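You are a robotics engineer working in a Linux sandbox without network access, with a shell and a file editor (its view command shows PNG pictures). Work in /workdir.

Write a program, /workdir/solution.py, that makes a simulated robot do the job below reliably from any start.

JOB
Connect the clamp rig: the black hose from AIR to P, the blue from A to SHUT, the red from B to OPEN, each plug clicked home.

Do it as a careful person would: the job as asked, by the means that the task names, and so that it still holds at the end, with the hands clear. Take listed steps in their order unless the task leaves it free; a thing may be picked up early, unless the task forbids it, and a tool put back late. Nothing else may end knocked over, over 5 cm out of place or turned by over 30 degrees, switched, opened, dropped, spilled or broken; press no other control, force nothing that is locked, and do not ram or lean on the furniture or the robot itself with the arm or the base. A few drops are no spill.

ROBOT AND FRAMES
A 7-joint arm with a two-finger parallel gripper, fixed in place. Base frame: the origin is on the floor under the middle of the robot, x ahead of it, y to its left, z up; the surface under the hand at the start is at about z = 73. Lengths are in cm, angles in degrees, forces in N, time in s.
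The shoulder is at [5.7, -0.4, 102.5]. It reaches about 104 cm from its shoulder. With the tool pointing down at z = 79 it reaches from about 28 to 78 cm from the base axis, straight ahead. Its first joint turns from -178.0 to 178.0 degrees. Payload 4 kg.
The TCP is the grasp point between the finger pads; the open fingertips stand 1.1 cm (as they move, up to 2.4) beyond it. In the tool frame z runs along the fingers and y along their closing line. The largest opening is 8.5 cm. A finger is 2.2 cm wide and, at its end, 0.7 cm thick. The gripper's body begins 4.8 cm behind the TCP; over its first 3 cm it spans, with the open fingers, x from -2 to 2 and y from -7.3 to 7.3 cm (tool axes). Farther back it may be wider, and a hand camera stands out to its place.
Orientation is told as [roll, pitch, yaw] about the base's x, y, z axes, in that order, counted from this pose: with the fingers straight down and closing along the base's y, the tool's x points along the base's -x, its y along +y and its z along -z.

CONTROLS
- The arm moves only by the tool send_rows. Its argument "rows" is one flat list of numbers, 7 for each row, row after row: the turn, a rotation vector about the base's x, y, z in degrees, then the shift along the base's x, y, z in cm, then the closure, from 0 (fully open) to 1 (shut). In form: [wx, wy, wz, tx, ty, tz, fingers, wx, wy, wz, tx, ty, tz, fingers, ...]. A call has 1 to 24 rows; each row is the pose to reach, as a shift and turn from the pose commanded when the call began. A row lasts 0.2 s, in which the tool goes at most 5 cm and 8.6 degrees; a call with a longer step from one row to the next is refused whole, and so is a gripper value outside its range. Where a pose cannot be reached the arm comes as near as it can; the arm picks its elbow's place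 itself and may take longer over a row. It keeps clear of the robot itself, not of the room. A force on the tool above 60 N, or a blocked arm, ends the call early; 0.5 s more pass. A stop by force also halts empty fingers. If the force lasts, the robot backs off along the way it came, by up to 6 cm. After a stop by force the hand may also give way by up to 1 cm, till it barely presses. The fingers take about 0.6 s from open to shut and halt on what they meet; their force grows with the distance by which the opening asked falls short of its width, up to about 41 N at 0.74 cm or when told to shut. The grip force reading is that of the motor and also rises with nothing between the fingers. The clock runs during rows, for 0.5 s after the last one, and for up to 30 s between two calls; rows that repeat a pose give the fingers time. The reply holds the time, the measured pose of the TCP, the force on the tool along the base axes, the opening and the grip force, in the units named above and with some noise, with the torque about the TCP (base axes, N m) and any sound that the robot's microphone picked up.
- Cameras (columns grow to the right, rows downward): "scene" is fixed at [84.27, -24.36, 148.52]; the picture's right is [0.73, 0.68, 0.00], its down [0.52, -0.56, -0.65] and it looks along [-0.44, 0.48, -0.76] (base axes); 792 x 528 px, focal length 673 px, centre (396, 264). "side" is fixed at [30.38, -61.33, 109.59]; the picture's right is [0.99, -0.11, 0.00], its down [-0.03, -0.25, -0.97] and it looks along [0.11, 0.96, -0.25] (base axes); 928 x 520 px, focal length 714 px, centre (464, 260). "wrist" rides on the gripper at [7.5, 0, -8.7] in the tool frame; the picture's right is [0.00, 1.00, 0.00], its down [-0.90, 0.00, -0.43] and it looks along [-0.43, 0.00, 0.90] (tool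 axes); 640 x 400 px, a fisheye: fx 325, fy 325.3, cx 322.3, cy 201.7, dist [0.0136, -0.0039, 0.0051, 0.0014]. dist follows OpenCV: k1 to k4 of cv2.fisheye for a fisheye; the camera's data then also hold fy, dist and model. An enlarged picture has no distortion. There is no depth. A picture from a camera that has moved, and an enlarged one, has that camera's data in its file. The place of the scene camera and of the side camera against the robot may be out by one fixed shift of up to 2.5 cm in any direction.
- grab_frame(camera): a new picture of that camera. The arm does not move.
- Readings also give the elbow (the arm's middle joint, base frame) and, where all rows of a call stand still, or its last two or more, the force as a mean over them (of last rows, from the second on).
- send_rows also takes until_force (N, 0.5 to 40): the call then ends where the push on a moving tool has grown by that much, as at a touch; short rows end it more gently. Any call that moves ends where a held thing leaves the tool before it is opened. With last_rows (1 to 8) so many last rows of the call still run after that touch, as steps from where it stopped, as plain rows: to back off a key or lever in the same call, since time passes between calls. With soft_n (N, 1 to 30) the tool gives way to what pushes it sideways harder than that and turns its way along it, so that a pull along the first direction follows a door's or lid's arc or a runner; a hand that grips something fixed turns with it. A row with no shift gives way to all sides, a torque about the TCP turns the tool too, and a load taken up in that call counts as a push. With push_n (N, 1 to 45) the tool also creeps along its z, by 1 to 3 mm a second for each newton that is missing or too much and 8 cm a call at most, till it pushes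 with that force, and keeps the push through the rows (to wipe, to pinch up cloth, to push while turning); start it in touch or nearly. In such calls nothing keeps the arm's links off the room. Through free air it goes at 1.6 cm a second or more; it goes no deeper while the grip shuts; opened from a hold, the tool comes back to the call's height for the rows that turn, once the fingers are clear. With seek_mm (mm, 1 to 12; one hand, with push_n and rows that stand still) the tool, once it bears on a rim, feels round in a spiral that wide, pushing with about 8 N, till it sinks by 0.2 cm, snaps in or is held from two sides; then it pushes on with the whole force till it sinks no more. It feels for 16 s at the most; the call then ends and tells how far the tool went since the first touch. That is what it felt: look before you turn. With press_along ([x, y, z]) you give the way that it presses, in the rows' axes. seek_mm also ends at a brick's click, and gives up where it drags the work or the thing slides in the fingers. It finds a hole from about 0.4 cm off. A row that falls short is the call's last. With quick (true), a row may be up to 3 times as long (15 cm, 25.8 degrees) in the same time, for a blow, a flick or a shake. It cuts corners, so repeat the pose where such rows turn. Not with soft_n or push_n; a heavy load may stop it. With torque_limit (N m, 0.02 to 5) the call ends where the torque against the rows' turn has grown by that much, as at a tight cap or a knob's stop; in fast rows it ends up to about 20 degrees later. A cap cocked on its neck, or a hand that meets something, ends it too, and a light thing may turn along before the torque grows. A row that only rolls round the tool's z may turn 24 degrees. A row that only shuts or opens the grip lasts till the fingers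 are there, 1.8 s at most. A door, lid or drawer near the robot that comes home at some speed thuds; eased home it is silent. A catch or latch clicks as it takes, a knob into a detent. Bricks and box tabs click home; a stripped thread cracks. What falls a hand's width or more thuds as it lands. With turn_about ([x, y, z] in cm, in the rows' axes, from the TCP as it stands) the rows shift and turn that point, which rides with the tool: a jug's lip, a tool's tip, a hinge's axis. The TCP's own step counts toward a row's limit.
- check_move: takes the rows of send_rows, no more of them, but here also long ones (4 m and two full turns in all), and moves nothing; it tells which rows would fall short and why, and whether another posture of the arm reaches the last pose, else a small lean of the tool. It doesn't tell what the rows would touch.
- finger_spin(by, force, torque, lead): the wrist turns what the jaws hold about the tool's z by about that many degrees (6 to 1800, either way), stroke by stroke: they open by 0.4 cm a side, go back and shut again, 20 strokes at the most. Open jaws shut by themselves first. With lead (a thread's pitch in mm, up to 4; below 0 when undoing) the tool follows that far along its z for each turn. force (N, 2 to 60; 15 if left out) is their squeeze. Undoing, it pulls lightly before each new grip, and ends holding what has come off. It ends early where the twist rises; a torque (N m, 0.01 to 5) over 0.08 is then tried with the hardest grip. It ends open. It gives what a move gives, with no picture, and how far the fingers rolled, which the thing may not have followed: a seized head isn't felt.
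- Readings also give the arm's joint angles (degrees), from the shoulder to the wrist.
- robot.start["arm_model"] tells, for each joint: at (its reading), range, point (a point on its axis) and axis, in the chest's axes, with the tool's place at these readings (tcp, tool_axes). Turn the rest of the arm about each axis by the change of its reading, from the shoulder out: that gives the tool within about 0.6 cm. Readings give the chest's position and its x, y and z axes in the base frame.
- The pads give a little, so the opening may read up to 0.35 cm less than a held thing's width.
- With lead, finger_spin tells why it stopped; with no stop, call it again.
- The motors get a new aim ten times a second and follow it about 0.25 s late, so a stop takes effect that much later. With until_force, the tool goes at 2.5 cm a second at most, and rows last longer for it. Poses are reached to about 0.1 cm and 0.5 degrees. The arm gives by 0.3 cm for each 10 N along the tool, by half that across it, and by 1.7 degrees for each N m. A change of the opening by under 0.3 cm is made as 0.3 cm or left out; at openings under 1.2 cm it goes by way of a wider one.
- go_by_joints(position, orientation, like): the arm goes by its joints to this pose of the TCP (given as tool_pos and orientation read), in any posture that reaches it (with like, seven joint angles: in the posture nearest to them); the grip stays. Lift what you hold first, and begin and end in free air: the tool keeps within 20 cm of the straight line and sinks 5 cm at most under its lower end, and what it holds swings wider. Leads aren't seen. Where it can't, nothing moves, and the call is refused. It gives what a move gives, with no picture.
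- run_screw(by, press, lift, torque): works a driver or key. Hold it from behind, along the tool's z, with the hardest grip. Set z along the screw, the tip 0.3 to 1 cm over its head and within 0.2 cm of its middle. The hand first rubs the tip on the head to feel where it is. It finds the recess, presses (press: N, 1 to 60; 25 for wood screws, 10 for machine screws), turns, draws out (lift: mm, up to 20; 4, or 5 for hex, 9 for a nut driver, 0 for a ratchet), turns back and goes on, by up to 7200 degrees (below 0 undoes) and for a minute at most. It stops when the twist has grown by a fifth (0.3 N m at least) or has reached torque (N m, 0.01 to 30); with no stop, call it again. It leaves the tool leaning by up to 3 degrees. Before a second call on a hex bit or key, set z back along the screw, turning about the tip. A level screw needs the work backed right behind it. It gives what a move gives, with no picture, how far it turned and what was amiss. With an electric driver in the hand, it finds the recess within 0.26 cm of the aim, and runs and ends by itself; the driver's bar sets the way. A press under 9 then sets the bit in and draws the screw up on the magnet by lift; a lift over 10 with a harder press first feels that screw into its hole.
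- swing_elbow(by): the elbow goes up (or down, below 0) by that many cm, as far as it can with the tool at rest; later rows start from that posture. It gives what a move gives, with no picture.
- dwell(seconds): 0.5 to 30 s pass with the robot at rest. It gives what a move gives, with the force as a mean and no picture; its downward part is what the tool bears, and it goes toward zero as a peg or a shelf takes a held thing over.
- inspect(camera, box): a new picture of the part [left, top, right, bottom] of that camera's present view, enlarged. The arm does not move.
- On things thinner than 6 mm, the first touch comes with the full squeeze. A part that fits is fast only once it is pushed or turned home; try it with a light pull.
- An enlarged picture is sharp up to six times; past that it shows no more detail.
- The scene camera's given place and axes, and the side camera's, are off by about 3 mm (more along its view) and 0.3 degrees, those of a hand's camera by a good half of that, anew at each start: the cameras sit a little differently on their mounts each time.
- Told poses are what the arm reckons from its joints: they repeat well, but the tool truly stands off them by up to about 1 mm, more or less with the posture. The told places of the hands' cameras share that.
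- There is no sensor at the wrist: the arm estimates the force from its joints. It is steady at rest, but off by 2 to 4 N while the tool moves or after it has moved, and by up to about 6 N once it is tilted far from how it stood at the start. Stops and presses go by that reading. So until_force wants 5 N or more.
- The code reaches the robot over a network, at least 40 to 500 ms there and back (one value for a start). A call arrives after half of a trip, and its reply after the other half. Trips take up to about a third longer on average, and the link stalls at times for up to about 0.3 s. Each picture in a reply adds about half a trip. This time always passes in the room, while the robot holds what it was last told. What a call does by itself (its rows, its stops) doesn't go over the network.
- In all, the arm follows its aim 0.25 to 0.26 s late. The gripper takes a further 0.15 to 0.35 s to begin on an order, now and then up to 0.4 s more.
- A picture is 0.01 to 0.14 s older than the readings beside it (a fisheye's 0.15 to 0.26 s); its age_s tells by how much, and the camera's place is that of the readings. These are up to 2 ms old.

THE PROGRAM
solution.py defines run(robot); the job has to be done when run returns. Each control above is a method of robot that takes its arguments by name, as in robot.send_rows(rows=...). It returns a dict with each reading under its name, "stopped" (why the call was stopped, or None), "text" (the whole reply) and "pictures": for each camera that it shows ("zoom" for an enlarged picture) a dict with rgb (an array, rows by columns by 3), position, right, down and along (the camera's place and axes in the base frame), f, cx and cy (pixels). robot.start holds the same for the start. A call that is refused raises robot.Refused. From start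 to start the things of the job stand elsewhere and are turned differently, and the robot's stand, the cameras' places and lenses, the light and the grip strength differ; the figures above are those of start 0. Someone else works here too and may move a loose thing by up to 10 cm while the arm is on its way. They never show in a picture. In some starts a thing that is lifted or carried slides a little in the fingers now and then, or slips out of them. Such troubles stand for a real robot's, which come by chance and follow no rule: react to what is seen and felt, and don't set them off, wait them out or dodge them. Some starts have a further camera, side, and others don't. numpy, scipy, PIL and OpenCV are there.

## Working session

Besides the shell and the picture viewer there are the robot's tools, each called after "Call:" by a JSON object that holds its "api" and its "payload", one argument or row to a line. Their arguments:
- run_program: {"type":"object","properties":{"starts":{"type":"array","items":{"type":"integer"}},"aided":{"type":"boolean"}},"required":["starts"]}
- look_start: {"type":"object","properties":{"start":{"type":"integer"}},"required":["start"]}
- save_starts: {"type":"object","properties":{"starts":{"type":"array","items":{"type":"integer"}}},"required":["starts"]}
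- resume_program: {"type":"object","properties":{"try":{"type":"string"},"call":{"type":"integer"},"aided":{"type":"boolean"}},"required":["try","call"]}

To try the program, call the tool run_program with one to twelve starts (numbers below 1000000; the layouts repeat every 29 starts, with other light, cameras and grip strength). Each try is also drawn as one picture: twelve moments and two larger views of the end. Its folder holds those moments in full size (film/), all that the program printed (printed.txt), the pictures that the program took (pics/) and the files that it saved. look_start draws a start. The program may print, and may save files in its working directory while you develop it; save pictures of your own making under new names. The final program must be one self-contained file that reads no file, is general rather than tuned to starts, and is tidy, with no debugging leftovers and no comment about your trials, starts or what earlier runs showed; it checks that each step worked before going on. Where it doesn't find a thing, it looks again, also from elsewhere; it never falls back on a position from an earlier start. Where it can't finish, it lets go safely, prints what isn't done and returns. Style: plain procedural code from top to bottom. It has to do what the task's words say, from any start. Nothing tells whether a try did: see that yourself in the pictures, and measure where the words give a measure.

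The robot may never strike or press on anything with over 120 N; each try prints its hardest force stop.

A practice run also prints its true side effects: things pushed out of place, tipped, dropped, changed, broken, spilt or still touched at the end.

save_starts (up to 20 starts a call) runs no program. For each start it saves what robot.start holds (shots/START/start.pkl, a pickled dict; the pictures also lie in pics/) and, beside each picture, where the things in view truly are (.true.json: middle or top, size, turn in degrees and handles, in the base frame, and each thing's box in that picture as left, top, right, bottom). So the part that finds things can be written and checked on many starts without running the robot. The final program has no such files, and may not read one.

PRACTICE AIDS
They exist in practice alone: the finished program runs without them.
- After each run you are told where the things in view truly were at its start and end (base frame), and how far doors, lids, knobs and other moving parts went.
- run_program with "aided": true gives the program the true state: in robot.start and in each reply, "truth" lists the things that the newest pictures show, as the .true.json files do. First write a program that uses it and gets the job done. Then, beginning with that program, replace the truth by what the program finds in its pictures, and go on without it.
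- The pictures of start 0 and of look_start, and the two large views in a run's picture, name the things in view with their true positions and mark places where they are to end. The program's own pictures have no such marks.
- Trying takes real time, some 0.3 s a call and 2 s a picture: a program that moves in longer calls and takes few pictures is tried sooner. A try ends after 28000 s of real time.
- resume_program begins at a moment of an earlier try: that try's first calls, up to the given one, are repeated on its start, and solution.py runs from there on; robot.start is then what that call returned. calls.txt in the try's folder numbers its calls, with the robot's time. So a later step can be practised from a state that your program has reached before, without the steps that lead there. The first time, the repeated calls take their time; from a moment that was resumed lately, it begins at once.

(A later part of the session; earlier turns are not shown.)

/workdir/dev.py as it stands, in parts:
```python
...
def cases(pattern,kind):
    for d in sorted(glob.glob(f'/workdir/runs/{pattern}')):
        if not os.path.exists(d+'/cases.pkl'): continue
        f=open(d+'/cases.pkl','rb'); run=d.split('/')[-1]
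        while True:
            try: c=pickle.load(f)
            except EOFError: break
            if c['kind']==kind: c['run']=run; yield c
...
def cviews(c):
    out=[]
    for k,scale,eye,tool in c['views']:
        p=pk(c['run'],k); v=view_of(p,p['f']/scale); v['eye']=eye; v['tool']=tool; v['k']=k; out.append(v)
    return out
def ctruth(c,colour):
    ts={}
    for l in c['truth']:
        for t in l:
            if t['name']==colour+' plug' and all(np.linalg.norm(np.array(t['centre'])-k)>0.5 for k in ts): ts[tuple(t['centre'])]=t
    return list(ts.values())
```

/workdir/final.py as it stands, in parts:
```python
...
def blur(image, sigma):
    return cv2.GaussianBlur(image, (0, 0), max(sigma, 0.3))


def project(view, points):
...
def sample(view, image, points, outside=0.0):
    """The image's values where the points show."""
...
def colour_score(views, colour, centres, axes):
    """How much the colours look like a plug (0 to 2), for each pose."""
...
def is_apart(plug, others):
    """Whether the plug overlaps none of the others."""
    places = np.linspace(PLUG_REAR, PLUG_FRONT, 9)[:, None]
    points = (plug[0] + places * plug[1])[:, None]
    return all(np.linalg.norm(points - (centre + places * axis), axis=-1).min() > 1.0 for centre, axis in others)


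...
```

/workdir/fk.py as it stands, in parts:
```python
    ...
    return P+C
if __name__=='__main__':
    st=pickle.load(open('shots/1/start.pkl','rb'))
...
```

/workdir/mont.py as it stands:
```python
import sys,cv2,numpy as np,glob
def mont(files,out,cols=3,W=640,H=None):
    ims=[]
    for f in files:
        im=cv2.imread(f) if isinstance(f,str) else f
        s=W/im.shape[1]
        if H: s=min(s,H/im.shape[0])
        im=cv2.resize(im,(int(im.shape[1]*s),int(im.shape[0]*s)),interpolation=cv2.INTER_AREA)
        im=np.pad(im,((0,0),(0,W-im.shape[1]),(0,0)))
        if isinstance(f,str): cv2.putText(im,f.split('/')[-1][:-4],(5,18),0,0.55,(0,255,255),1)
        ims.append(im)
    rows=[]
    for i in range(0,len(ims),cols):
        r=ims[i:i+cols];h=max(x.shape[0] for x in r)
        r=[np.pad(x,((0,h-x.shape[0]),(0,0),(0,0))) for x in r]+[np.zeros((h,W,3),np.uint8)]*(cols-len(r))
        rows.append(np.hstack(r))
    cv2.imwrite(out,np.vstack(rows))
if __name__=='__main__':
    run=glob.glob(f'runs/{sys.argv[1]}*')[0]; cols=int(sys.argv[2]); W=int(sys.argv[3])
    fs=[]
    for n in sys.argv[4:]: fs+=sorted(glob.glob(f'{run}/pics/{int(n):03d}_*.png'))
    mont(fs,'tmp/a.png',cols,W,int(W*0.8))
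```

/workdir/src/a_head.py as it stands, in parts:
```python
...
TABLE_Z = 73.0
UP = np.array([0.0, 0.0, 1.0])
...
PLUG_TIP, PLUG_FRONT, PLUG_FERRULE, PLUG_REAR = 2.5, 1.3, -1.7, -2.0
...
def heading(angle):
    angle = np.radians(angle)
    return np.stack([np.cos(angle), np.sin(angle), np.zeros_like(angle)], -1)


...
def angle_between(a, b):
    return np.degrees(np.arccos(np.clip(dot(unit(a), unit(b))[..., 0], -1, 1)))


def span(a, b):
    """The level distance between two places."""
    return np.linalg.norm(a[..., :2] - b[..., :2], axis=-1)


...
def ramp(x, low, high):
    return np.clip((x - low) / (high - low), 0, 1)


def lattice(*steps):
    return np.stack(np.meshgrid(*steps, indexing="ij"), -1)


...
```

```bash
cd /workdir; cat src/e_job.py src/z_dev.py; cat build.sh dev.py m.py t21.py par.sh lg.sh
```

```text
# ---------------------------------------------------------------- finding things

def rig_guesses(cell):
    """Places where the rig may be: where it was, then where the cameras show it with the arm here and there."""
    if cell["rig"] is not None:
        yield cell["rig"]
    for direction in (0, -45, 45, -90, 90):
        under = at_height(tool_pose(cell)[0], TABLE_Z)
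        for camera in ("scene", "wrist"):
            picture = cell["robot"].grab_frame(camera=camera)["pictures"][camera]
            view = view_of(picture, 0.85 * np.linalg.norm(picture["position"] - under))
            rig, mark = search_rig([view], SHOULDER, 75)
            if mark > RIG_MARK and 25 < span(rig, SHOULDER) < 80:
                yield rig
        travel(cell, (at_height(SHOULDER + 32 * heading(direction), HIGH_Z), upright_tool(direction - 180)), 180)


def check_rig(cell):
    """Find the rig and see that the seated plugs are still there.  False if there is no rig."""
    for guess in rig_guesses(cell):
        middle = at_height(guess[:3], TABLE_Z + 5)
        views = survey(cell, middle, middle, 13, 16)
        rig, mark = search_rig(views, middle, 12)
        if mark < RIG_MARK:
            continue
        if cell["rig"] is None or span(rig, cell["rig"]) > 0.6 or abs(wrap(rig[3] - cell["rig"][3])) > 3:
            rig = fit_rig(views, np.array([rig[0], rig[1], TABLE_Z, rig[3]]))
            cell["lens_shift"] += rig[2] - TABLE_Z
            for view in views:
                view["eye"] -= (rig[2] - TABLE_Z) * UP
            cell["rig"] = np.array([rig[0], rig[1], TABLE_Z, rig[3]])
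        cell["seated"] = {socket for socket in cell["seated"] if shows_seated(cell, views, socket)}
        return True
    return False


def shows_seated(cell, views, socket):
    expected = seated_plug(cell["rig"], socket)
    plug, mark = fit_plug(views, COLOURS[socket], expected)
    return mark > SEATED_MARK and np.linalg.norm(plug[0] - expected[0]) < 1.0


def plug_guesses(cell, colour, known):
    """Places where a free plug may be: by its hose's seated end, then where wide pictures show the like."""
    yield from (at_height(centre, TABLE_Z + 3) for centre, _ in known)
    middle, tried = cell["rig"][:3], []
    views = survey(cell, middle, middle, 90, 14)
    for plug in guess_plugs(views, colour, middle, 64, 2):
        place = plug[0]
        if 20 < span(place, SHOULDER) < 80 and is_apart(plug, known) and all(span(place, old) > 8 for old in tried):
            if span(place, middle) > 18:
                cell["wall"] = find_wall(views, place, bearing(place - middle)) or cell["wall"]
            tried.append(place)
            yield place
        if len(tried) == 3:
            return


def find_free_plugs(cell, socket):
    """The free plugs of the hose that belongs in this socket, and the views that show them."""
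    middle, colour, known = cell["rig"][:3], COLOURS[socket], seated_ends(cell, socket)
    for place in plug_guesses(cell, colour, known):
        if span(place, middle) < 18:
            views = survey(cell, place, place, 11, 22)
        else:
            views = survey(cell, place + 10 * heading(bearing(middle - place)), place, 11, 14)
        if plugs := find_plugs(views, colour, place, 12, known):
            return plugs, views
    return [], []


# ---------------------------------------------------------------- handling a plug

def take(cell, colour, option):
    """From high over a plug, go down, close on it and lift it a little.  True if the fingers have it."""
    plug, (_, near, _) = option["plug"], fetch_path(option)
    set_opening(cell, GAP)
    if not move(cell, [near], step=3.0, rest=2):
        return False
    view = look(cell, plug[0], 4)
    (centre, axis), mark = fit_plug([view], colour, plug)
    sight = unit(centre - view["eye"])
    centre = centre + dot(plug[0] - centre, sight) * sight
    if mark < NEAR_MARK or np.linalg.norm(centre - plug[0]) > 1.2 or angle_between(axis, plug[1]) > 25:
        return False
    pose = holding((centre, plug[1]), option["side"], option["hold"])
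    if not move(cell, [blend(tool_pose(cell), pose, 0.8)], step=0.5, rest=0, until_force=12):
        return False
    if not move(cell, [pose], step=0.2, until_force=8):
        if np.linalg.norm(tool_pose(cell)[0] - pose[0]) > 0.5:
            return False
        shift(cell, 0.15 * UP)
    set_opening(cell, 0)
    return has_plug(cell) and move(cell, [(pose[0] + 1.5 * UP, pose[1]), near], step=1.5, rest=0)


def let_go(cell):
    set_opening(cell, GAP)
    rise(cell)


def put_down(cell, socket, option):
    """Set the plug down, if the fingers hold it, where it is easy to take again; then let go."""
    position, axes = tool_pose(cell)
    if has_plug(cell):
        if anchors := seated_ends(cell, socket):
            costs = landing_costs(cell, PARTNERS[socket]) + abs(wrap(BEARINGS - bearing(position - anchors[0][0]))) / 60
            spot, upright = standing_plug(cell["rig"], PARTNERS[socket], BEARINGS[costs.argmin()])[0], upright_tool(twist(axes))
            lifted = at_height(position, TETHER_Z)
            move(cell, [(lifted, axes), (lifted, upright), (at_height(spot, TETHER_Z), upright)], step=2.0)
        else:
            spot = resting_place(cell, option["plug"][0]) + PLUG_TIP * UP
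            if span(spot, position) > 16 or position[2] > TABLE_Z + 12:
                pose = at_height(spot, CARRY_Z), fetch_path(option)[0][1]
                move(cell, [(at_height(position, CARRY_Z), axes)], step=3.0)
                travel(cell, pose, winding(pose))
            else:
                move(cell, [(at_height(spot, position[2]), axes)], step=1.5)
        shift(cell, (spot[2] + 4 - tool_pose(cell)[0][2]) * UP, step=2.0)
        shift(cell, -3.7 * UP, step=0.4, until_force=6)
    let_go(cell)


def relocate(cell, socket, plugs, views):
    """Take a plug in whatever way the hand can, and set it down in a better place."""
    holds = [pad_hold(pitch, depth) for pitch in (10, 20, 35, 50, 65, 80) for depth in (0.5, 0.8)]
    options = []
    for plug in plugs:
        others = seated_ends(cell, socket) + [other for other in plugs if other is not plug]
        sides, costs = take_costs(cell, plug, others, holds, views)
        options += [{"cost": cost, "plug": plug, "side": sides[i], "hold": holds[k], "lean": np.nan}
                    for (k, i), cost in np.ndenumerate(costs) if cost < 20]
    if options:
        option = min(options, key=lambda option: wary_cost(cell, option))
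        high = fetch_path(option)[0]
        if not (travel(cell, high, winding(high)) and take(cell, COLOURS[socket], option)):
            cell["failed"].append(option)
        put_down(cell, socket, option)


def look_at_hold(cell, colour, hold, below):
    """How the plug now sits in the fingers (None if it does not), from a view that reaches so far under its tip."""
    position, axes = tool_pose(cell)
    view = look(cell, position + axes @ (hold[0] + (0.3 + below / 2) * hold[1]), 3.0 + below / 2)
    hold, mark = fit_held(view, colour, hold)
    return hold if mark > HELD_MARK and has_plug(cell) else None, view


def line_up(cell, socket, hold, lean, top):
    """Bring the plug upright over the socket's top.  Gives the lean that this took, or None."""
    changes = np.arange(-30, 31, 5.0)
    costs = push_cost(cell, socket, hold, lean + changes, [3]) + abs(changes) / 5
    lean += changes[costs.argmin()]
    if costs.min() < TOO_COSTLY and move(cell, [over_socket(top, HOVER, lean, hold)], step=1.2, rest=3):
        return lean
    return None


def push_home(cell, mouth):
    """Push the plug in from where its tip is at the socket's mouth.  True if it clicks."""
    resting = cell["reply"]["force"][2]
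    move(cell, [(mouth[0] - 0.8 * UP, mouth[1])], step=0.25, rest=0, until_force=10)
    for _ in range(12):
        push, depth = cell["reply"]["force"][2] - resting, mouth[0][2] - tool_pose(cell)[0][2]
        if "snap" in cell["reply"]["text"]:
            shift(cell, max(push - 3, 0) / 25 * UP)
            return True
        if push > (35 if depth > 0.3 else 12) or not has_plug(cell):
            break
        shift(cell, -0.3 * UP, rest=0)
    return False


def seat(cell, socket, hold, lean):
    """From over the socket, line the plug up by eye and push it home.  True if it clicks."""
    top, colour = on_rig(cell["rig"], SOCKETS[socket]), COLOURS[socket]
    for _ in range(4):
        hold, _ = look_at_hold(cell, colour, hold, 0)
        if hold is None or (lean := line_up(cell, socket, hold, lean, top)) is None:
            return False
        views = [look(cell, top, 2.5)]
        for _ in range(3):
            aim = over_socket(top, 1.1, lean, hold)
            move(cell, [aim], step=1.0, rest=3)
            hold, view = look_at_hold(cell, colour, hold, 1.8)
            top, mark = fit_socket(views + [view], top)
            if hold is None or mark < SOCKET_MARK:
                return False
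            better = over_socket(top, 1.1, lean, hold)
            if np.linalg.norm(better[0] - aim[0]) < 0.6 and np.linalg.norm(turn_between(aim[1], better[1])) < 4:
                break
        move(cell, [over_socket(top, 0.6, lean, hold)], step=0.5, rest=2)
        if push_home(cell, over_socket(top, 0, lean, hold)):
            return True
        shift(cell, 5 * UP, step=0.6, rest=2)
    return False


def get_ready(cell, socket, option):
    """Go high over the plug.  True if the arm can reach all that the option asks for."""
    (high, near, grasp), delivery = fetch_path(option), delivery_path(cell, socket, option)
    delivery.append((delivery[-1][0] - (HOVER + 1.5) * UP, delivery[-1][1]))
    if seated_ends(cell, socket):
        return travel(cell, high, option["wind"]) and in_reach(cell, [near, grasp, near] + delivery)
    return (travel(cell, delivery[0], winding(delivery[0])) and in_reach(cell, delivery[1:])
            and travel(cell, high, option["wind"]) and in_reach(cell, [near, grasp]))


def deliver(cell, socket, option):
    """Carry the plug that was just taken till it hovers over the socket.  True if it got there."""
    lifted, *way, hover = delivery_path(cell, socket, option)
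    if seated_ends(cell, socket):
        way.insert(0, lifted)
    elif not (move(cell, fetch_path(option)[:1], step=3.0) and by_joints(cell, lifted, winding(lifted))):
        return False
    return has_plug(cell) and move(cell, way, step=3.5) and move(cell, [hover], step=2.0, rest=3)


def connect(cell, socket):
    """One try at getting a free plug of the right hose home in the socket."""
    plugs, views = find_free_plugs(cell, socket)
    options = grasp_options(cell, socket, plugs, views)
    while options:
        option = min(options, key=lambda option: wary_cost(cell, option))
        if wary_cost(cell, option) > TOO_COSTLY:
            break
        cell["failed"].append(option)
        if get_ready(cell, socket, option):
            if (take(cell, COLOURS[socket], option) and deliver(cell, socket, option)
                    and seat(cell, socket, option["hold"], option["lean"])):
                cell["seated"].add(socket)
                cell["failed"].clear()
                let_go(cell)
            else:
                put_down(cell, socket, option)
            return
    cell["failed"] = [option for option in cell["failed"] if np.isnan(option["lean"])]
    relocate(cell, socket, plugs, views)


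# ---------------------------------------------------------------- the job

def run(robot):
    cell = new_cell(robot)
    tries = dict.fromkeys(COLOURS, 0)
    try:
        while check_rig(cell):
            left = [socket for socket in COLOURS if socket not in cell["seated"]]
            if not left or tries[left[0]] == MOST_TRIES:
                break
            tries[left[0]] += 1
            connect(cell, left[0])
    except robot.Refused as refusal:
        print(f"The robot refused a call: {refusal}")
        let_go(cell)
    shift(cell, 8 * UP)
    missing = [f"{colour} plug in {socket}" for socket, colour in COLOURS.items() if socket not in cell["seated"]]
    print("Not done: " + ", ".join(missing) if missing else "All six plugs are clicked home.")


# ================= DEV LOGGING (not in the final program)
import time as _time
np.set_printoptions(suppress=True, linewidth=200)
_D = {"calls": 0, "pics": 0, "t": 0, "truth": {}, "all": {}, "cell": None, "cpu": _time.process_time()}
def _desc(pl):
    c, a = pl; return f"{(c+0.25*a).round(2)} y{wrap(bearing(a)-90):.0f} t{angle_between(a,-UP):.0f}"
import pickle as _pickle
def _log(*a):
    with open("log.txt", "a") as f: print(f"[{_D['calls']} p{_D['pics']} {_D['t']:.0f}s]", *a, file=f)
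def _case(kind, views, **kw):
    cell = _D["cell"]
    with open("cases.pkl", "ab") as f:
        _pickle.dump(dict(kw, kind=kind, views=[(v["k"], v["scale"], v["eye"].copy(), v["tool"]) for v in views], rig=cell["rig"], seated=set(cell["seated"]), truth=list(_D["all"].values())), f)
def _true(colour, near):
    ts = [t for t in _D["truth"].get("list", []) if t["name"] == colour + " plug"]
    if not ts: return ""
    t = min(ts, key=lambda t: np.linalg.norm(np.array(t["centre"]) - near))
    return f"| true {t['centre']} y{t.get('yaw')} t{t.get('tilt')}"
class _Proxy:
    def __init__(self, robot): self._r = robot; self.start = robot.start; self.Refused = robot.Refused
    def __getattr__(self, name):
        def call(**kw):
            try: r = getattr(self._r, name)(**kw)
            except self.Refused as e: _log("REFUSED", name, str(e)[:200], kw if name == "go_by_joints" else ""); raise
            _D["calls"] += 1; _D["pics"] += len(r.get("pictures") or {})
            _D["t"] = r.get("time_s", _D["t"])
            if r.get("truth") and r.get("pictures"): _D["truth"]["list"] = r["truth"]; _D["all"][_D["pics"] % 3] = r["truth"]
            if name == "check_move" and "every row is in reach" not in r["text"]: _log("CHECK", r["text"][:260].replace("\n", " "))
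            elif name == "go_by_joints":
                if r["stopped"] or abs(np.array(r["joint angles"]) - kw["like"])[[0, 2, 4, 6]].max() > 20: _log("JOINTS", r["stopped"], r["joint angles"], np.rint(kw["like"]))
            elif name == "send_rows" and (r["stopped"] or "out of reach" in r["text"]):
                _log("STOP", (r["stopped"] or "out of reach")[:90], r["tool_pos"], r["force"], r["joint angles"])
            if r.get("heard") and r["heard"] != "snap": _log("HEARD", r["heard"])
            return r
        return call
def _wrap(name, after):
    f = globals()[name]
    def g(*a, **k):
        r = f(*a, **k); after(r, *a, **k); return r
    globals()[name] = g
def _hold(h): return f"{h[0].round(2)} a{np.degrees(np.arctan2(h[1][0],h[1][2])):.1f} s{np.degrees(h[1][1]):.1f}"
def _loc(p):
    rig = _D["cell"]["rig"]; return ((p - rig[:3]) @ turn(rig[3] * UP)).round(1)
def _q(cell): return f"q{np.rint(cell['reply']['joint angles']).astype(int)}"
_marks = []
_wrap("look", lambda r, *a: r.update(k=_D["pics"]))
_wrap("guess_plugs", lambda r, v, colour, middle, reach, height, *a: _case("wide", v, colour=colour, middle=middle) if reach > 30 else None)
_wrap("new_cell", lambda r, *a: _D.update(cell=r))
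_wrap("fit_plug", lambda r, *a: (_marks.append(round(float(r[1]), 2)), _D.update(fit=r)))
_wrap("find_wall", lambda r, *a: _log("wall", r and (round(float(bearing(r[0]))), round(float(r[1]), 1))))
_wrap("search_rig", lambda r, v, *a: _D.update(rigmark=(r[0].round(2), round(float(r[1]), 2))))
_wrap("fit_rig", lambda r, *a: _log("fit_rig", r.round(2), [(t["centre"], t["yaw"]) for t in _D["truth"].get("list", []) if "rig" in t["name"]]))
_seen = []
_f0 = shows_seated
def shows_seated(cell, views, socket):
    colour, expected = COLOURS[socket], seated_plug(cell["rig"], socket)
    _case("seated", views, socket=socket); r = _f0(cell, views, socket); _marks.pop(); plug, mark = _D["fit"]
    _seen.append(f"{socket} {mark:.1f} z{(plug[0]-expected[0])[2]:.2f} xy{span(plug[0], expected[0]):.2f}{'' if r else ' NO'};"); return r
def _rig(r, cell): _log("check_rig", _D.get("rigmark"), *sorted(_seen)); _seen.clear()
_wrap("check_rig", _rig)
def _found(r, views, colour, *a):
    _case("find", views, colour=colour, args=a, found=r)
    _log("find", colour, _marks[-7:], *[f"\n      {_desc(p)} loc{_loc(p[0])} {_true(colour, p[0])}" for p in r]); _marks.clear()
_wrap("find_plugs", _found)
def _take(r, cell, colour, o):
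    rig = cell["rig"]
    _log("take", r, f"cost {o['cost']:.1f} {_hold(o['hold'])} side{(o['side'] @ turn(rig[3]*UP)).round(1)} L{wrap(o['lean']-rig[3]):.0f} w{o.get('wind',0):.0f} spin{o.get('spin',0):.0f} arc{o.get('arc',0):.0f}",
         "near", _marks[-1:], "width", cell["reply"]["width"], cell["reply"]["finger_force"], _q(cell), _true(colour, o["plug"][0])); _marks.clear()
_wrap("take", _take)
def _held(r, view, colour, e):
    _case("held", [view], colour=colour, expected=e, found=r)
    p, R = view["tool"]; q = (p + R @ r[0][0], R @ r[0][1]); _log("  held", _hold(r[0]), f"m{r[1]:.1f}", _desc(q), _true(colour, q[0]))
_wrap("fit_held", _held)
_wrap("fit_socket", lambda r, v, top: _case("socket", v, top=top, found=r) or _log("  socket", r[0].round(2), (r[0] - top).round(2), "loc", ((r[0] - _D["cell"]["rig"][:3]) @ turn(_D["cell"]["rig"][3] * UP)).round(2), f"m{r[1]:.2f}"))
_f1 = push_home
def push_home(cell, mouth):
    tr = []; f = globals()["move"]
    def m(c, *a, **k):
        r = f(c, *a, **k); tr.append((round(float(mouth[0][2] - c["reply"]["tool_pos"][2]), 2), c["reply"]["force"][2])); return r
    f0 = cell["reply"]["force"]; globals()["move"] = m; r = _f1(cell, mouth); globals()["move"] = f
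    _log("  push", r, f0, tr, cell["reply"]["force"], _q(cell)); return r
_wrap("line_up", lambda r, c, s, h, lean, *a: _log("  line_up", r, "from", lean) if r != lean else None)
_wrap("put_down", lambda r, *a: _log("put_down"))
_wrap("relocate", lambda r, *a: _log("relocate"))
_wrap("connect", lambda r, cell, socket, *a: _log("== connect", socket, socket in cell["seated"], f"cpu {_time.process_time()-_D['cpu']:.0f}"))
_run = run
def run(robot):
    _run(_Proxy(robot))
#!/bin/bash
cd /workdir; cat src/[a-y]_*.py > final.py; if [ "$1" = final ]; then cp final.py solution.py; else cat final.py src/z_dev.py > solution.py; fi; python3 -c "import ast;ast.parse(open('/workdir/solution.py').read())" && wc -l solution.py
import numpy as np,cv2,json,glob,os,sys,time,pickle
from mont import mont
np.set_printoptions(suppress=True,linewidth=160)
src=''.join(open(f).read() for f in sorted(glob.glob('/workdir/src/[a-y]_*.py')))
exec(compile(src,'src','exec'))
import geo
def pic(run,n):
    f=glob.glob(f'/workdir/runs/{run}*/pics/{n:03d}_*.png')[0]; return geo.load(f)
def overlay(p,items,crop=None,up=1):
    v=view_of(p,30); im=cv2.cvtColor(p['rgb'],cv2.COLOR_RGB2BGR)
    im=cv2.resize(im,None,fx=up,fy=up,interpolation=cv2.INTER_CUBIC); allp=[]
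    for model,c,a in items:
        uv=(project(v,edge_points(v,model,c,a)[0])+0.5)*up-0.5; allp.append(uv)
        for q in uv: cv2.circle(im,tuple(np.clip(np.rint(q*4),-9999,99999).astype(int).tolist()),4,(0,255,0),-1,cv2.LINE_AA,2)
    if crop and allp:
        m=np.vstack(allp); m=((m.min(0)+m.max(0))/2).astype(int); im=cv2.getRectSubPix(im,(crop,crop),(float(m[0]),float(m[1])))
    return im
def desc(pl):
    c,a=pl; return f"{(c+0.25*a).round(2)} yaw {wrap(bearing(a)-90):.1f} tilt {angle_between(a,-UP):.1f}"
_s0=pickle.load(open('/workdir/shots/0/start.pkl','rb'))
_R0=Rotation.from_euler('xyz',_s0['orientation'],degrees=True).as_matrix()@TOOL_DOWN
_v0=view_of(_s0['pictures']['wrist'],30); MOUNT=(_R0.T@(_v0['eye']-_s0['tool_pos']),_v0['axes']@_R0)
def tview(p,d=13.5):
    v=view_of(p,d); R=v['axes'].T@MOUNT[1]; v['tool']=(v['eye']-R@MOUNT[0],R); return v
def rundir(run): return sorted(glob.glob(f'/workdir/runs/{run}*'))[0]
def pfile(run,k): return [f for f in sorted(glob.glob(rundir(run)+'/pics/*.png'),key=lambda f:int(f.split('/')[-1].split('_')[0])) if '/000_' not in f][k-1]
def pk(run,k): return geo.load(pfile(run,k))

def cases(pattern,kind):
    for d in sorted(glob.glob(f'/workdir/runs/{pattern}')):
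        if not os.path.exists(d+'/cases.pkl'): continue
        f=open(d+'/cases.pkl','rb'); run=d.split('/')[-1]
        while True:
            try: c=pickle.load(f)
            except EOFError: break
            if c['kind']==kind: c['run']=run; yield c
def rundir(run): return f'/workdir/runs/{run}' if os.path.isdir(f'/workdir/runs/{run}') else sorted(glob.glob(f'/workdir/runs/{run}*'))[0]
def cviews(c):
    out=[]
    for k,scale,eye,tool in c['views']:
        p=pk(c['run'],k); v=view_of(p,p['f']/scale); v['eye']=eye; v['tool']=tool; v['k']=k; out.append(v)
    return out
def ctruth(c,colour):
    ts={}
    for l in c['truth']:
        for t in l:
            if t['name']==colour+' plug' and all(np.linalg.norm(np.array(t['centre'])-k)>0.5 for k in ts): ts[tuple(t['centre'])]=t
    return list(ts.values())
from dev import *
run,cols,W=sys.argv[1],int(sys.argv[2]),int(sys.argv[3])
mont([pfile(run,int(k)) for k in sys.argv[4:]],'tmp/a.png',cols,W)
from dev import *
import dev
pat=sys.argv[1]; part=int(sys.argv[2]); tot=[0,0,0]
for n,c in enumerate(cases(pat,'find')):
    if n%2!=part: continue
    vs=cviews(c); col=c['colour']; middle,reach,known=c['args'][:3]
    ts=[t for t in ctruth(c,col) if span(np.array(t['centre']),middle)<reach+1 and all(np.linalg.norm(np.array(t['centre'])-k[0])>1 for k in known)]
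    ms=[]; f0=dev.fit_plug
    def fp(*a):
        r=f0(*a); ms.append(r); return r
    dev.fit_plug=fp; t0=time.time()
    found=dev.find_plugs(vs,col,middle,reach,known,*([c['rig']] if len(sys.argv)>3 else [])); dev.fit_plug=f0
    err=lambda p,t:np.linalg.norm(p[0]+0.25*p[1]-t['centre']-np.array([.1,.15,0]))+abs(angle_between(p[1],-UP)-t.get('tilt',0))/25
    miss=[t for t in ts if not any(err(p,t)<0.8 for p in found)]; false=[p for p in found if not any(err(p,t)<0.8 for t in ts)]
    tot[0]+=len(ts); tot[1]+=len(miss); tot[2]+=len(false)
    if miss or false: print(c['run'],'p',vs[0]['k'],col,'known',len(known),'MISS',[(t['centre'],t.get('tilt')) for t in miss],'FALSE',[(desc(p),round(float([m for q,m in ms if q is p][0]),1)) for p in false],f'{time.time()-t0:.1f}s')
print(tot)
#!/bin/bash
export OMP_NUM_THREADS=1 OPENBLAS_NUM_THREADS=1
s=$1; p=$2; shift 2
python3 $s "$p" 0 "$@" > tmp/o1 2>&1 & python3 $s "$p" 1 "$@" > tmp/o2 2>&1; wait; cat tmp/o1 tmp/o2 | sort
#!/bin/bash
# lg.sh RUNPATTERN : only the unusual lines
for d in /workdir/runs/$1; do echo "## $(basename $d) $(tail -1 $d/log.txt | cut -c1-200)"; grep -E "STOP|REFUSED|HEARD|take False|push False|connect .* False|relocate|put_down| NO;|wall None|line_up None|CHECK" $d/log.txt | cut -c1-${2:-200}; done
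```

```bash
cd /workdir; ./par.sh t21.py "015_*"; ls runs | tail -20; ls start0/pics
```

```text
015_start1 p 44 blue known 1 MISS [([66.0, 13.7, 76.4], 13)] FALSE [] 0.8s
015_start1 p 50 blue known 1 MISS [([66.0, 13.7, 76.4], 13)] FALSE [] 0.8s
015_start1 p 62 blue known 1 MISS [([66.0, 13.7, 76.4], 13)] FALSE [('[65.83 15.91 78.57] yaw 13.2 tilt 118.8', 3.0)] 0.8s
015_start17 p 18 black known 1 MISS [([31.9, 9.0, 75.2], 4)] FALSE [] 0.8s
015_start17 p 24 black known 1 MISS [] FALSE [('[34.78 31.69 73.6 ] yaw 96.2 tilt 90.3', 3.3)] 0.8s
015_start17 p 37 blue known 0 MISS [([38.7, -2.5, 80.2], 1)] FALSE [] 0.8s
015_start17 p 40 blue known 0 MISS [([38.7, -2.5, 80.2], 1)] FALSE [] 0.8s
015_start22 p 100 red known 1 MISS [([47.5, -3.1, 76.4], 12)] FALSE [] 0.9s
015_start22 p 103 red known 1 MISS [([47.5, -3.1, 76.4], 12)] FALSE [] 0.9s
015_start22 p 112 red known 1 MISS [([47.5, -3.1, 76.4], 12)] FALSE [] 0.8s
015_start22 p 118 red known 1 MISS [([47.5, -3.1, 76.4], 12)] FALSE [] 0.8s
015_start22 p 121 red known 1 MISS [([47.5, -3.1, 76.4], 12)] FALSE [] 0.9s
015_start22 p 130 red known 1 MISS [([47.5, -3.1, 76.4], 12)] FALSE [] 0.8s
015_start22 p 94 red known 1 MISS [([47.5, -3.1, 76.4], 12)] FALSE [] 0.9s
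015_start28 p 38 black known 1 MISS [([10.4, -36.4, 76.4], 7)] FALSE [] 0.8s
015_start28 p 44 black known 1 MISS [([10.4, -36.4, 76.4], 7)] FALSE [('[ 10.71 -37.06  75.18] yaw -173.3 tilt 57.8', 3.0)] 0.8s
[37, 6, 0]
[45, 9, 3]
003_start0
004_start0
005_start0
006_start0
007_start0
008_start0
009_start0
010_start0
011_start0
012_start0
013_start0
013_start1
014_start1
014_start15
015_start1
015_start17
015_start2
015_start22
015_start28
015_start6
000_scene.json
000_scene.png
000_side.json
000_side.png
000_wrist.json
000_wrist.png
```

View /workdir/start0/pics/000_scene.png

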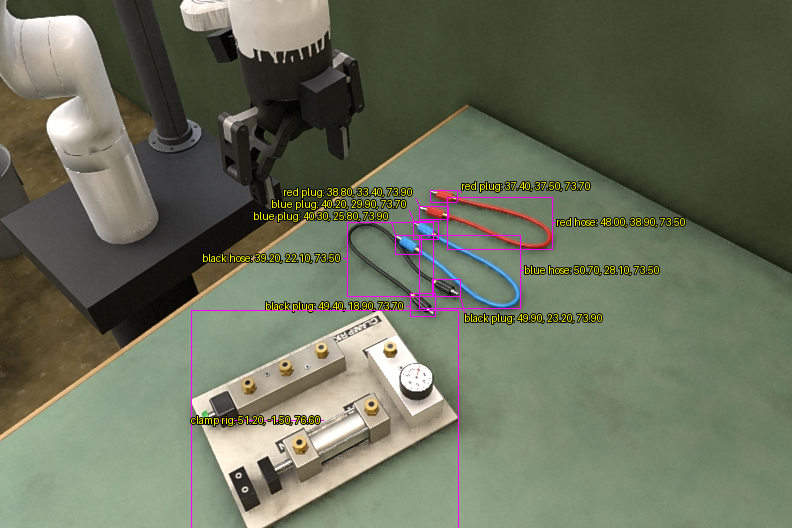

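```bash
cd /workdir; cat > t22.py <<'E'
from dev import *
# show the three views of a find case with true plug positions marked
def show(run,k,out):
    for c in cases(run,'find'):
        if c['views'][0][0]!=k: continue
        vs=cviews(c); ims=[]
        for v in vs:
            im=cv2.cvtColor(v['rgb'].astype(np.uint8),cv2.COLOR_RGB2BGR).copy()
            for t in ctruth(c,c['colour']):
                q=project(v,np.array(t['centre'])); cv2.circle(im,(int(q[0]),int(q[1])),int(3*v['scale']),(255,0,255),1)
            ims.append(cv2.resize(im,(600,int(600*im.shape[0]/im.shape[1]))))
        return np.hstack(ims)
rows=[show(*a.split(':')[:1],int(a.split(':')[1]),None) for a in sys.argv[1:]]
cv2.imwrite('tmp/a.png',np.vstack(rows))
E
python3 t22.py 015_start1:44 015_start22:94
```

```text
(no output)
```

View /workdir/tmp/a.png

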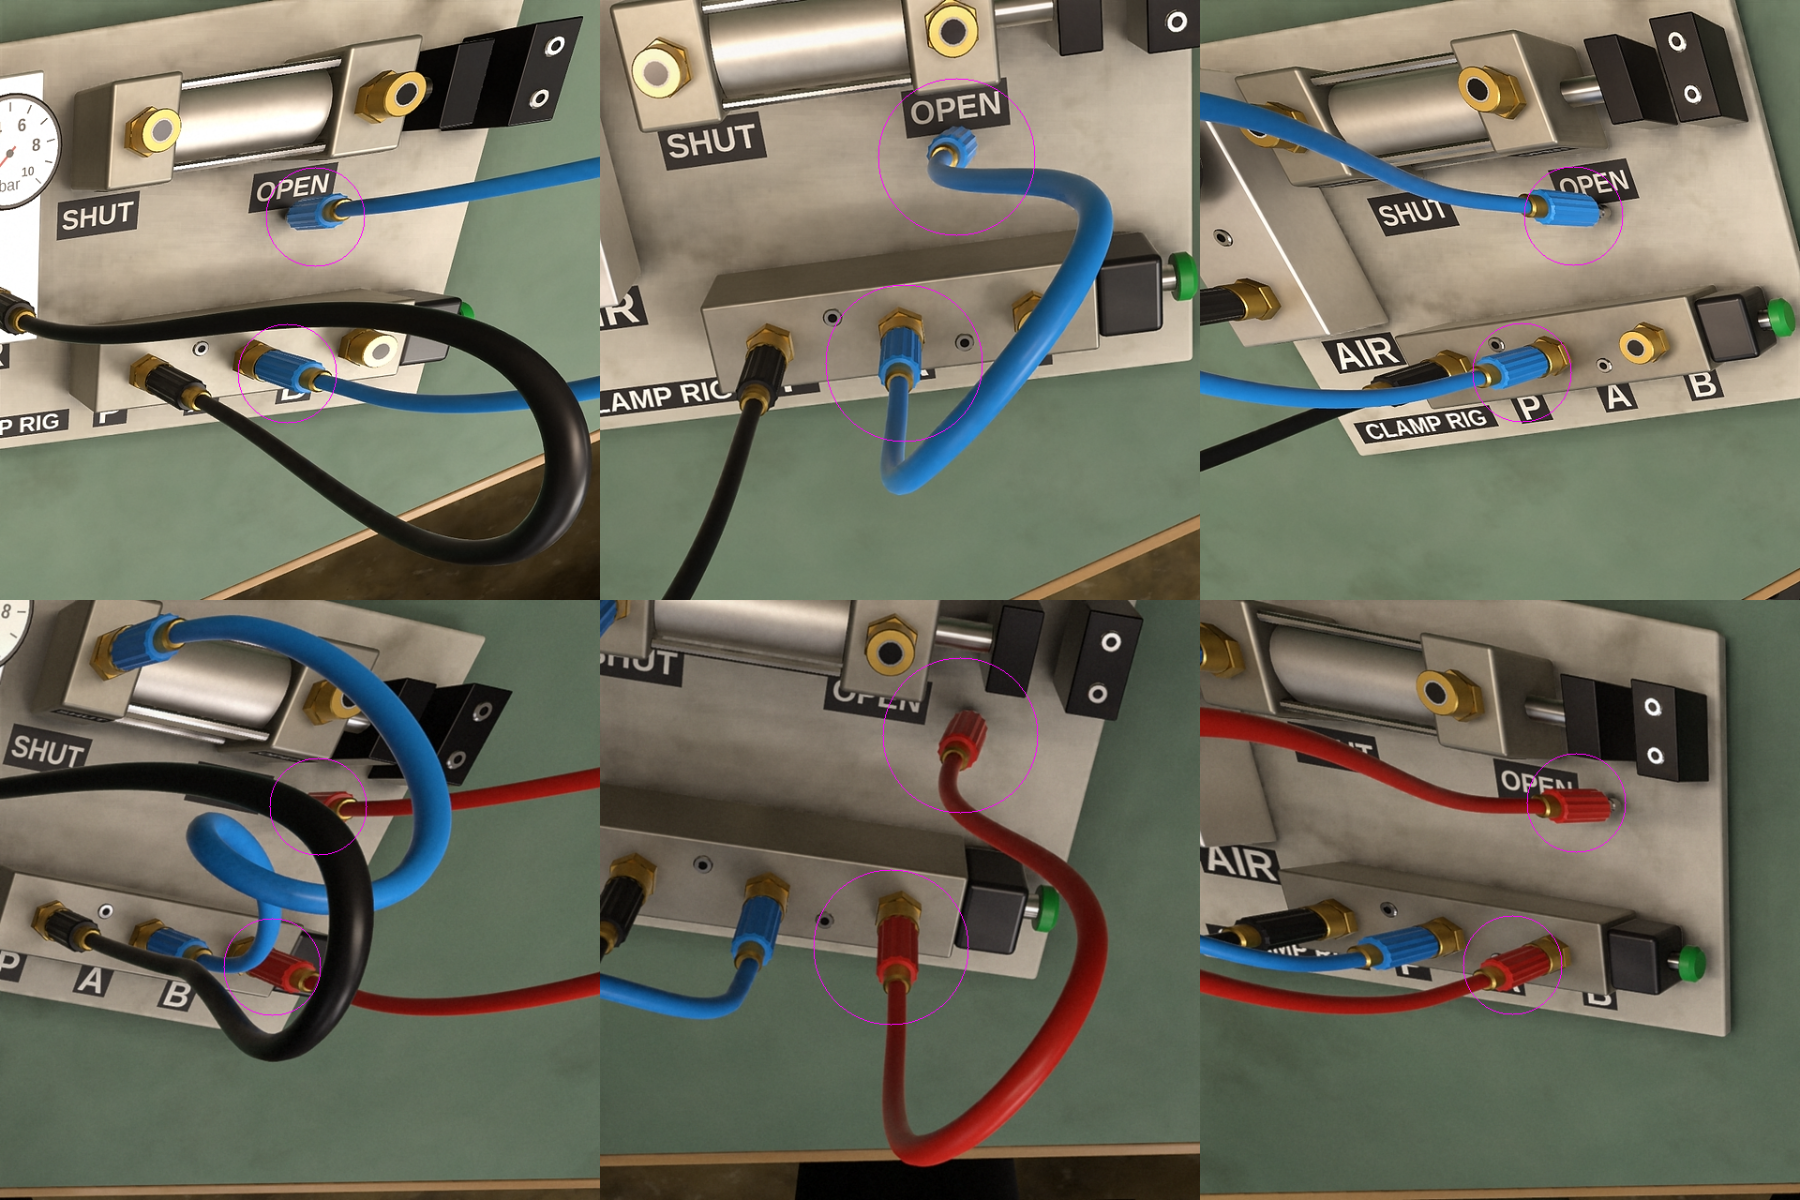

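```bash
cd /workdir; cat > t23.py <<'E'
from dev import *
import dev
def votes_of(views, colour, points):
    body = brass = 0
    for view in views:
        if (colour, "parts") not in view:
            s = view["scale"]
            thick = ramp(blur(view[colour], 0.3 * s) - 0.3*blur(view[colour], 1.2 * s), 0.3, 0.7)
            fer = np.sqrt(ramp(blur(view["brass"], 0.25 * s) - 0.8 * blur(view["brass"], 0.8 * s), 0, 0.2))
            view[colour, "parts"] = np.dstack([thick, fer]).astype(np.float32)
        body = body + sample(view, view[colour, "parts"], points)
    return body / len(views)
order = np.arange(200)
slope = 0.45 - 1.45 * (order + 0.5) / len(order)
AX = heading(137.5 * order) * np.sqrt(1 - slope ** 2)[:, None] + slope[:, None] * UP
def guess2(views, colour, middle, reach, height, N=3000, M=6000):
    steps = np.arange(-reach, reach + 0.1, 0.4)
    grid = lattice(middle[0] + steps, middle[1] + steps, TABLE_Z + np.arange(0.6, height, 0.4)).reshape(-1,3)
    v = votes_of(views, colour, grid)
    shape=(len(steps),len(steps),-1)
    near = ndimage.maximum_filter(v[:,1].reshape(shape), 11).ravel()
    cs = grid[np.argsort(-(v[:,0]*near))[:N]]
    sc = votes_of(views, colour, cs[:,None] + PLUG_FERRULE*AX)[...,1] + votes_of(views,colour,cs)[:,None,0]
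    top = np.argsort(-sc.ravel())[:M]
    i,j = np.unravel_index(top, sc.shape)
    centres, axes = cs[i], AX[j]
    marks = colour_score(views, colour, centres, axes)
    out=[]
    for _ in range(40):
        b=marks.argmax(); out.append((centres[b],axes[b]))
        marks=np.where((np.linalg.norm(centres-centres[b],axis=1)<1.0)&(axes@axes[b]>0.7),-9,marks)
    return out
if __name__=='__main__':
  pat=sys.argv[1]; part=int(sys.argv[2]); R=[]
  for n,c in enumerate(cases(pat,'find')):
    if n%2!=part: continue
    vs=cviews(c); col=c['colour']; middle,reach,known=c['args'][:3]
    ts=[t for t in ctruth(c,col) if span(np.array(t['centre']),middle)<reach and all(np.linalg.norm(np.array(t['centre'])-k[0])>1 for k in known)]
    res=[]
    for g in (guess_plugs,guess2):
        t0=time.time(); gs=[p for p in g(vs,col,middle,reach,13) if is_apart(p,known)]
        ok=lambda p,t:np.linalg.norm(p[0]+0.25*p[1]-t['centre']-np.array([.1,.15,0]))<0.9 and abs(angle_between(p[1],-UP)-t.get('tilt',0))<25
        res.append(([next((i for i,p in enumerate(gs) if ok(p,t)),-1) for t in ts],round(time.time()-t0,1)))
    print(c['run'],'p%03d'%vs[0]['k'],col,len(known),*res)
E
./par.sh t23.py "015_*"
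```

```text
015_start1 p008 black 0 ([0, 1], 0.3) ([0, 1], 0.3)
015_start1 p018 black 1 ([0], 0.3) ([0], 0.3)
015_start1 p034 blue 0 ([0, 1], 0.3) ([0, 1], 0.2)
015_start1 p044 blue 1 ([-1], 0.3) ([0], 0.2)
015_start1 p050 blue 1 ([-1], 0.3) ([8], 0.2)
015_start1 p053 blue 1 ([], 0.1) ([], 0.2)
015_start1 p056 blue 1 ([], 0.1) ([], 0.2)
015_start1 p062 blue 1 ([-1], 0.3) ([0], 0.2)
015_start1 p069 blue 1 ([], 0.3) ([], 0.2)
015_start1 p075 blue 1 ([0], 0.3) ([0], 0.2)
015_start1 p082 blue 1 ([0], 0.3) ([0], 0.2)
015_start1 p095 red 0 ([0, 1], 0.3) ([1, 0], 0.2)
015_start1 p105 red 1 ([0], 0.3) ([0], 0.2)
015_start17 p008 black 0 ([1, 0], 0.3) ([0, 1], 0.2)
015_start17 p018 black 1 ([-1], 0.3) ([0], 0.2)
015_start17 p024 black 1 ([], 0.3) ([], 0.2)
015_start17 p037 blue 0 ([-1], 0.3) ([0], 0.2)
015_start17 p040 blue 0 ([0, -1], 0.3) ([0, -1], 0.2)
015_start17 p050 blue 0 ([0], 0.3) ([0], 0.2)
015_start17 p060 blue 0 ([0], 0.3) ([0], 0.2)
015_start17 p070 blue 0 ([0], 0.3) ([0], 0.3)
015_start17 p080 blue 0 ([0], 0.3) ([0], 0.2)
015_start2 p008 black 0 ([1, 0], 0.3) ([1, 0], 0.2)
015_start2 p018 black 0 ([1, 0], 0.3) ([0, 1], 0.2)
015_start2 p031 black 1 ([0], 0.3) ([0], 0.2)
015_start2 p044 blue 0 ([1, 0], 0.2) ([1, 0], 0.2)
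015_start2 p054 blue 1 ([2], 0.3) ([0], 0.2)
015_start2 p067 red 0 ([1, 0], 0.3) ([1, 0], 0.2)
015_start2 p077 red 1 ([0], 0.3) ([0], 0.2)
015_start22 p008 black 0 ([1, 0], 0.3) ([1, 0], 0.2)
015_start22 p018 black 0 ([1, 0], 0.3) ([1, 0], 0.2)
015_start22 p028 black 1 ([0], 0.3) ([0], 0.2)
015_start22 p041 blue 0 ([0, 1], 0.3) ([0, 1], 0.2)
015_start22 p051 blue 1 ([0], 0.3) ([0], 0.2)
015_start22 p064 red 0 ([0, 1], 0.3) ([0, 1], 0.2)
015_start22 p074 red 0 ([0, 1], 0.3) ([0, 1], 0.2)
015_start22 p084 red 0 ([1, 0], 0.3) ([0, 1], 0.2)
015_start22 p094 red 1 ([-1], 0.3) ([0], 0.2)
015_start22 p100 red 1 ([77], 0.3) ([0], 0.2)
015_start22 p103 red 1 ([-1], 0.3) ([0], 0.2)
015_start22 p106 red 1 ([], 0.1) ([], 0.2)
015_start22 p112 red 1 ([-1], 0.3) ([0], 0.2)
015_start22 p118 red 1 ([-1], 0.3) ([0], 0.2)
015_start22 p121 red 1 ([-1], 0.3) ([0], 0.2)
015_start22 p124 red 1 ([], 0.1) ([], 0.2)
015_start22 p130 red 1 ([-1], 0.3) ([0], 0.2)
015_start22 p136 red 1 ([72], 0.3) ([0], 0.2)
015_start22 p143 red 1 ([-1], 0.3) ([0], 0.2)
015_start22 p150 red 1 ([1], 0.3) ([0], 0.2)
015_start28 p008 black 0 ([1, 0], 0.3) ([0, 1], 0.2)
015_start28 p018 black 0 ([1, 0], 0.3) ([1, 0], 0.2)
015_start28 p028 black 0 ([0, 1], 0.3) ([0, 1], 0.2)
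015_start28 p038 black 1 ([-1], 0.3) ([0], 0.2)
015_start28 p044 black 1 ([-1], 0.3) ([0], 0.2)
015_start28 p051 black 1 ([0], 0.3) ([0], 0.2)
015_start28 p064 blue 0 ([0, 1], 0.3) ([0, 1], 0.2)
015_start28 p074 blue 1 ([0], 0.3) ([0], 0.2)
015_start28 p087 red 0 ([0, 1], 0.3) ([1, 0], 0.2)
015_start28 p097 red 1 ([0], 0.3) ([0], 0.2)
015_start6 p008 black 0 ([1, 0], 0.3) ([1, 0], 0.2)
015_start6 p018 black 1 ([1], 0.3) ([0], 0.2)
015_start6 p031 blue 0 ([0, 1], 0.3) ([0, 1], 0.2)
015_start6 p041 blue 1 ([5], 0.3) ([0], 0.2)
015_start6 p054 red 0 ([0, 1], 0.3) ([0, 1], 0.2)
015_start6 p064 red 1 ([0], 0.3) ([0], 0.2)
```

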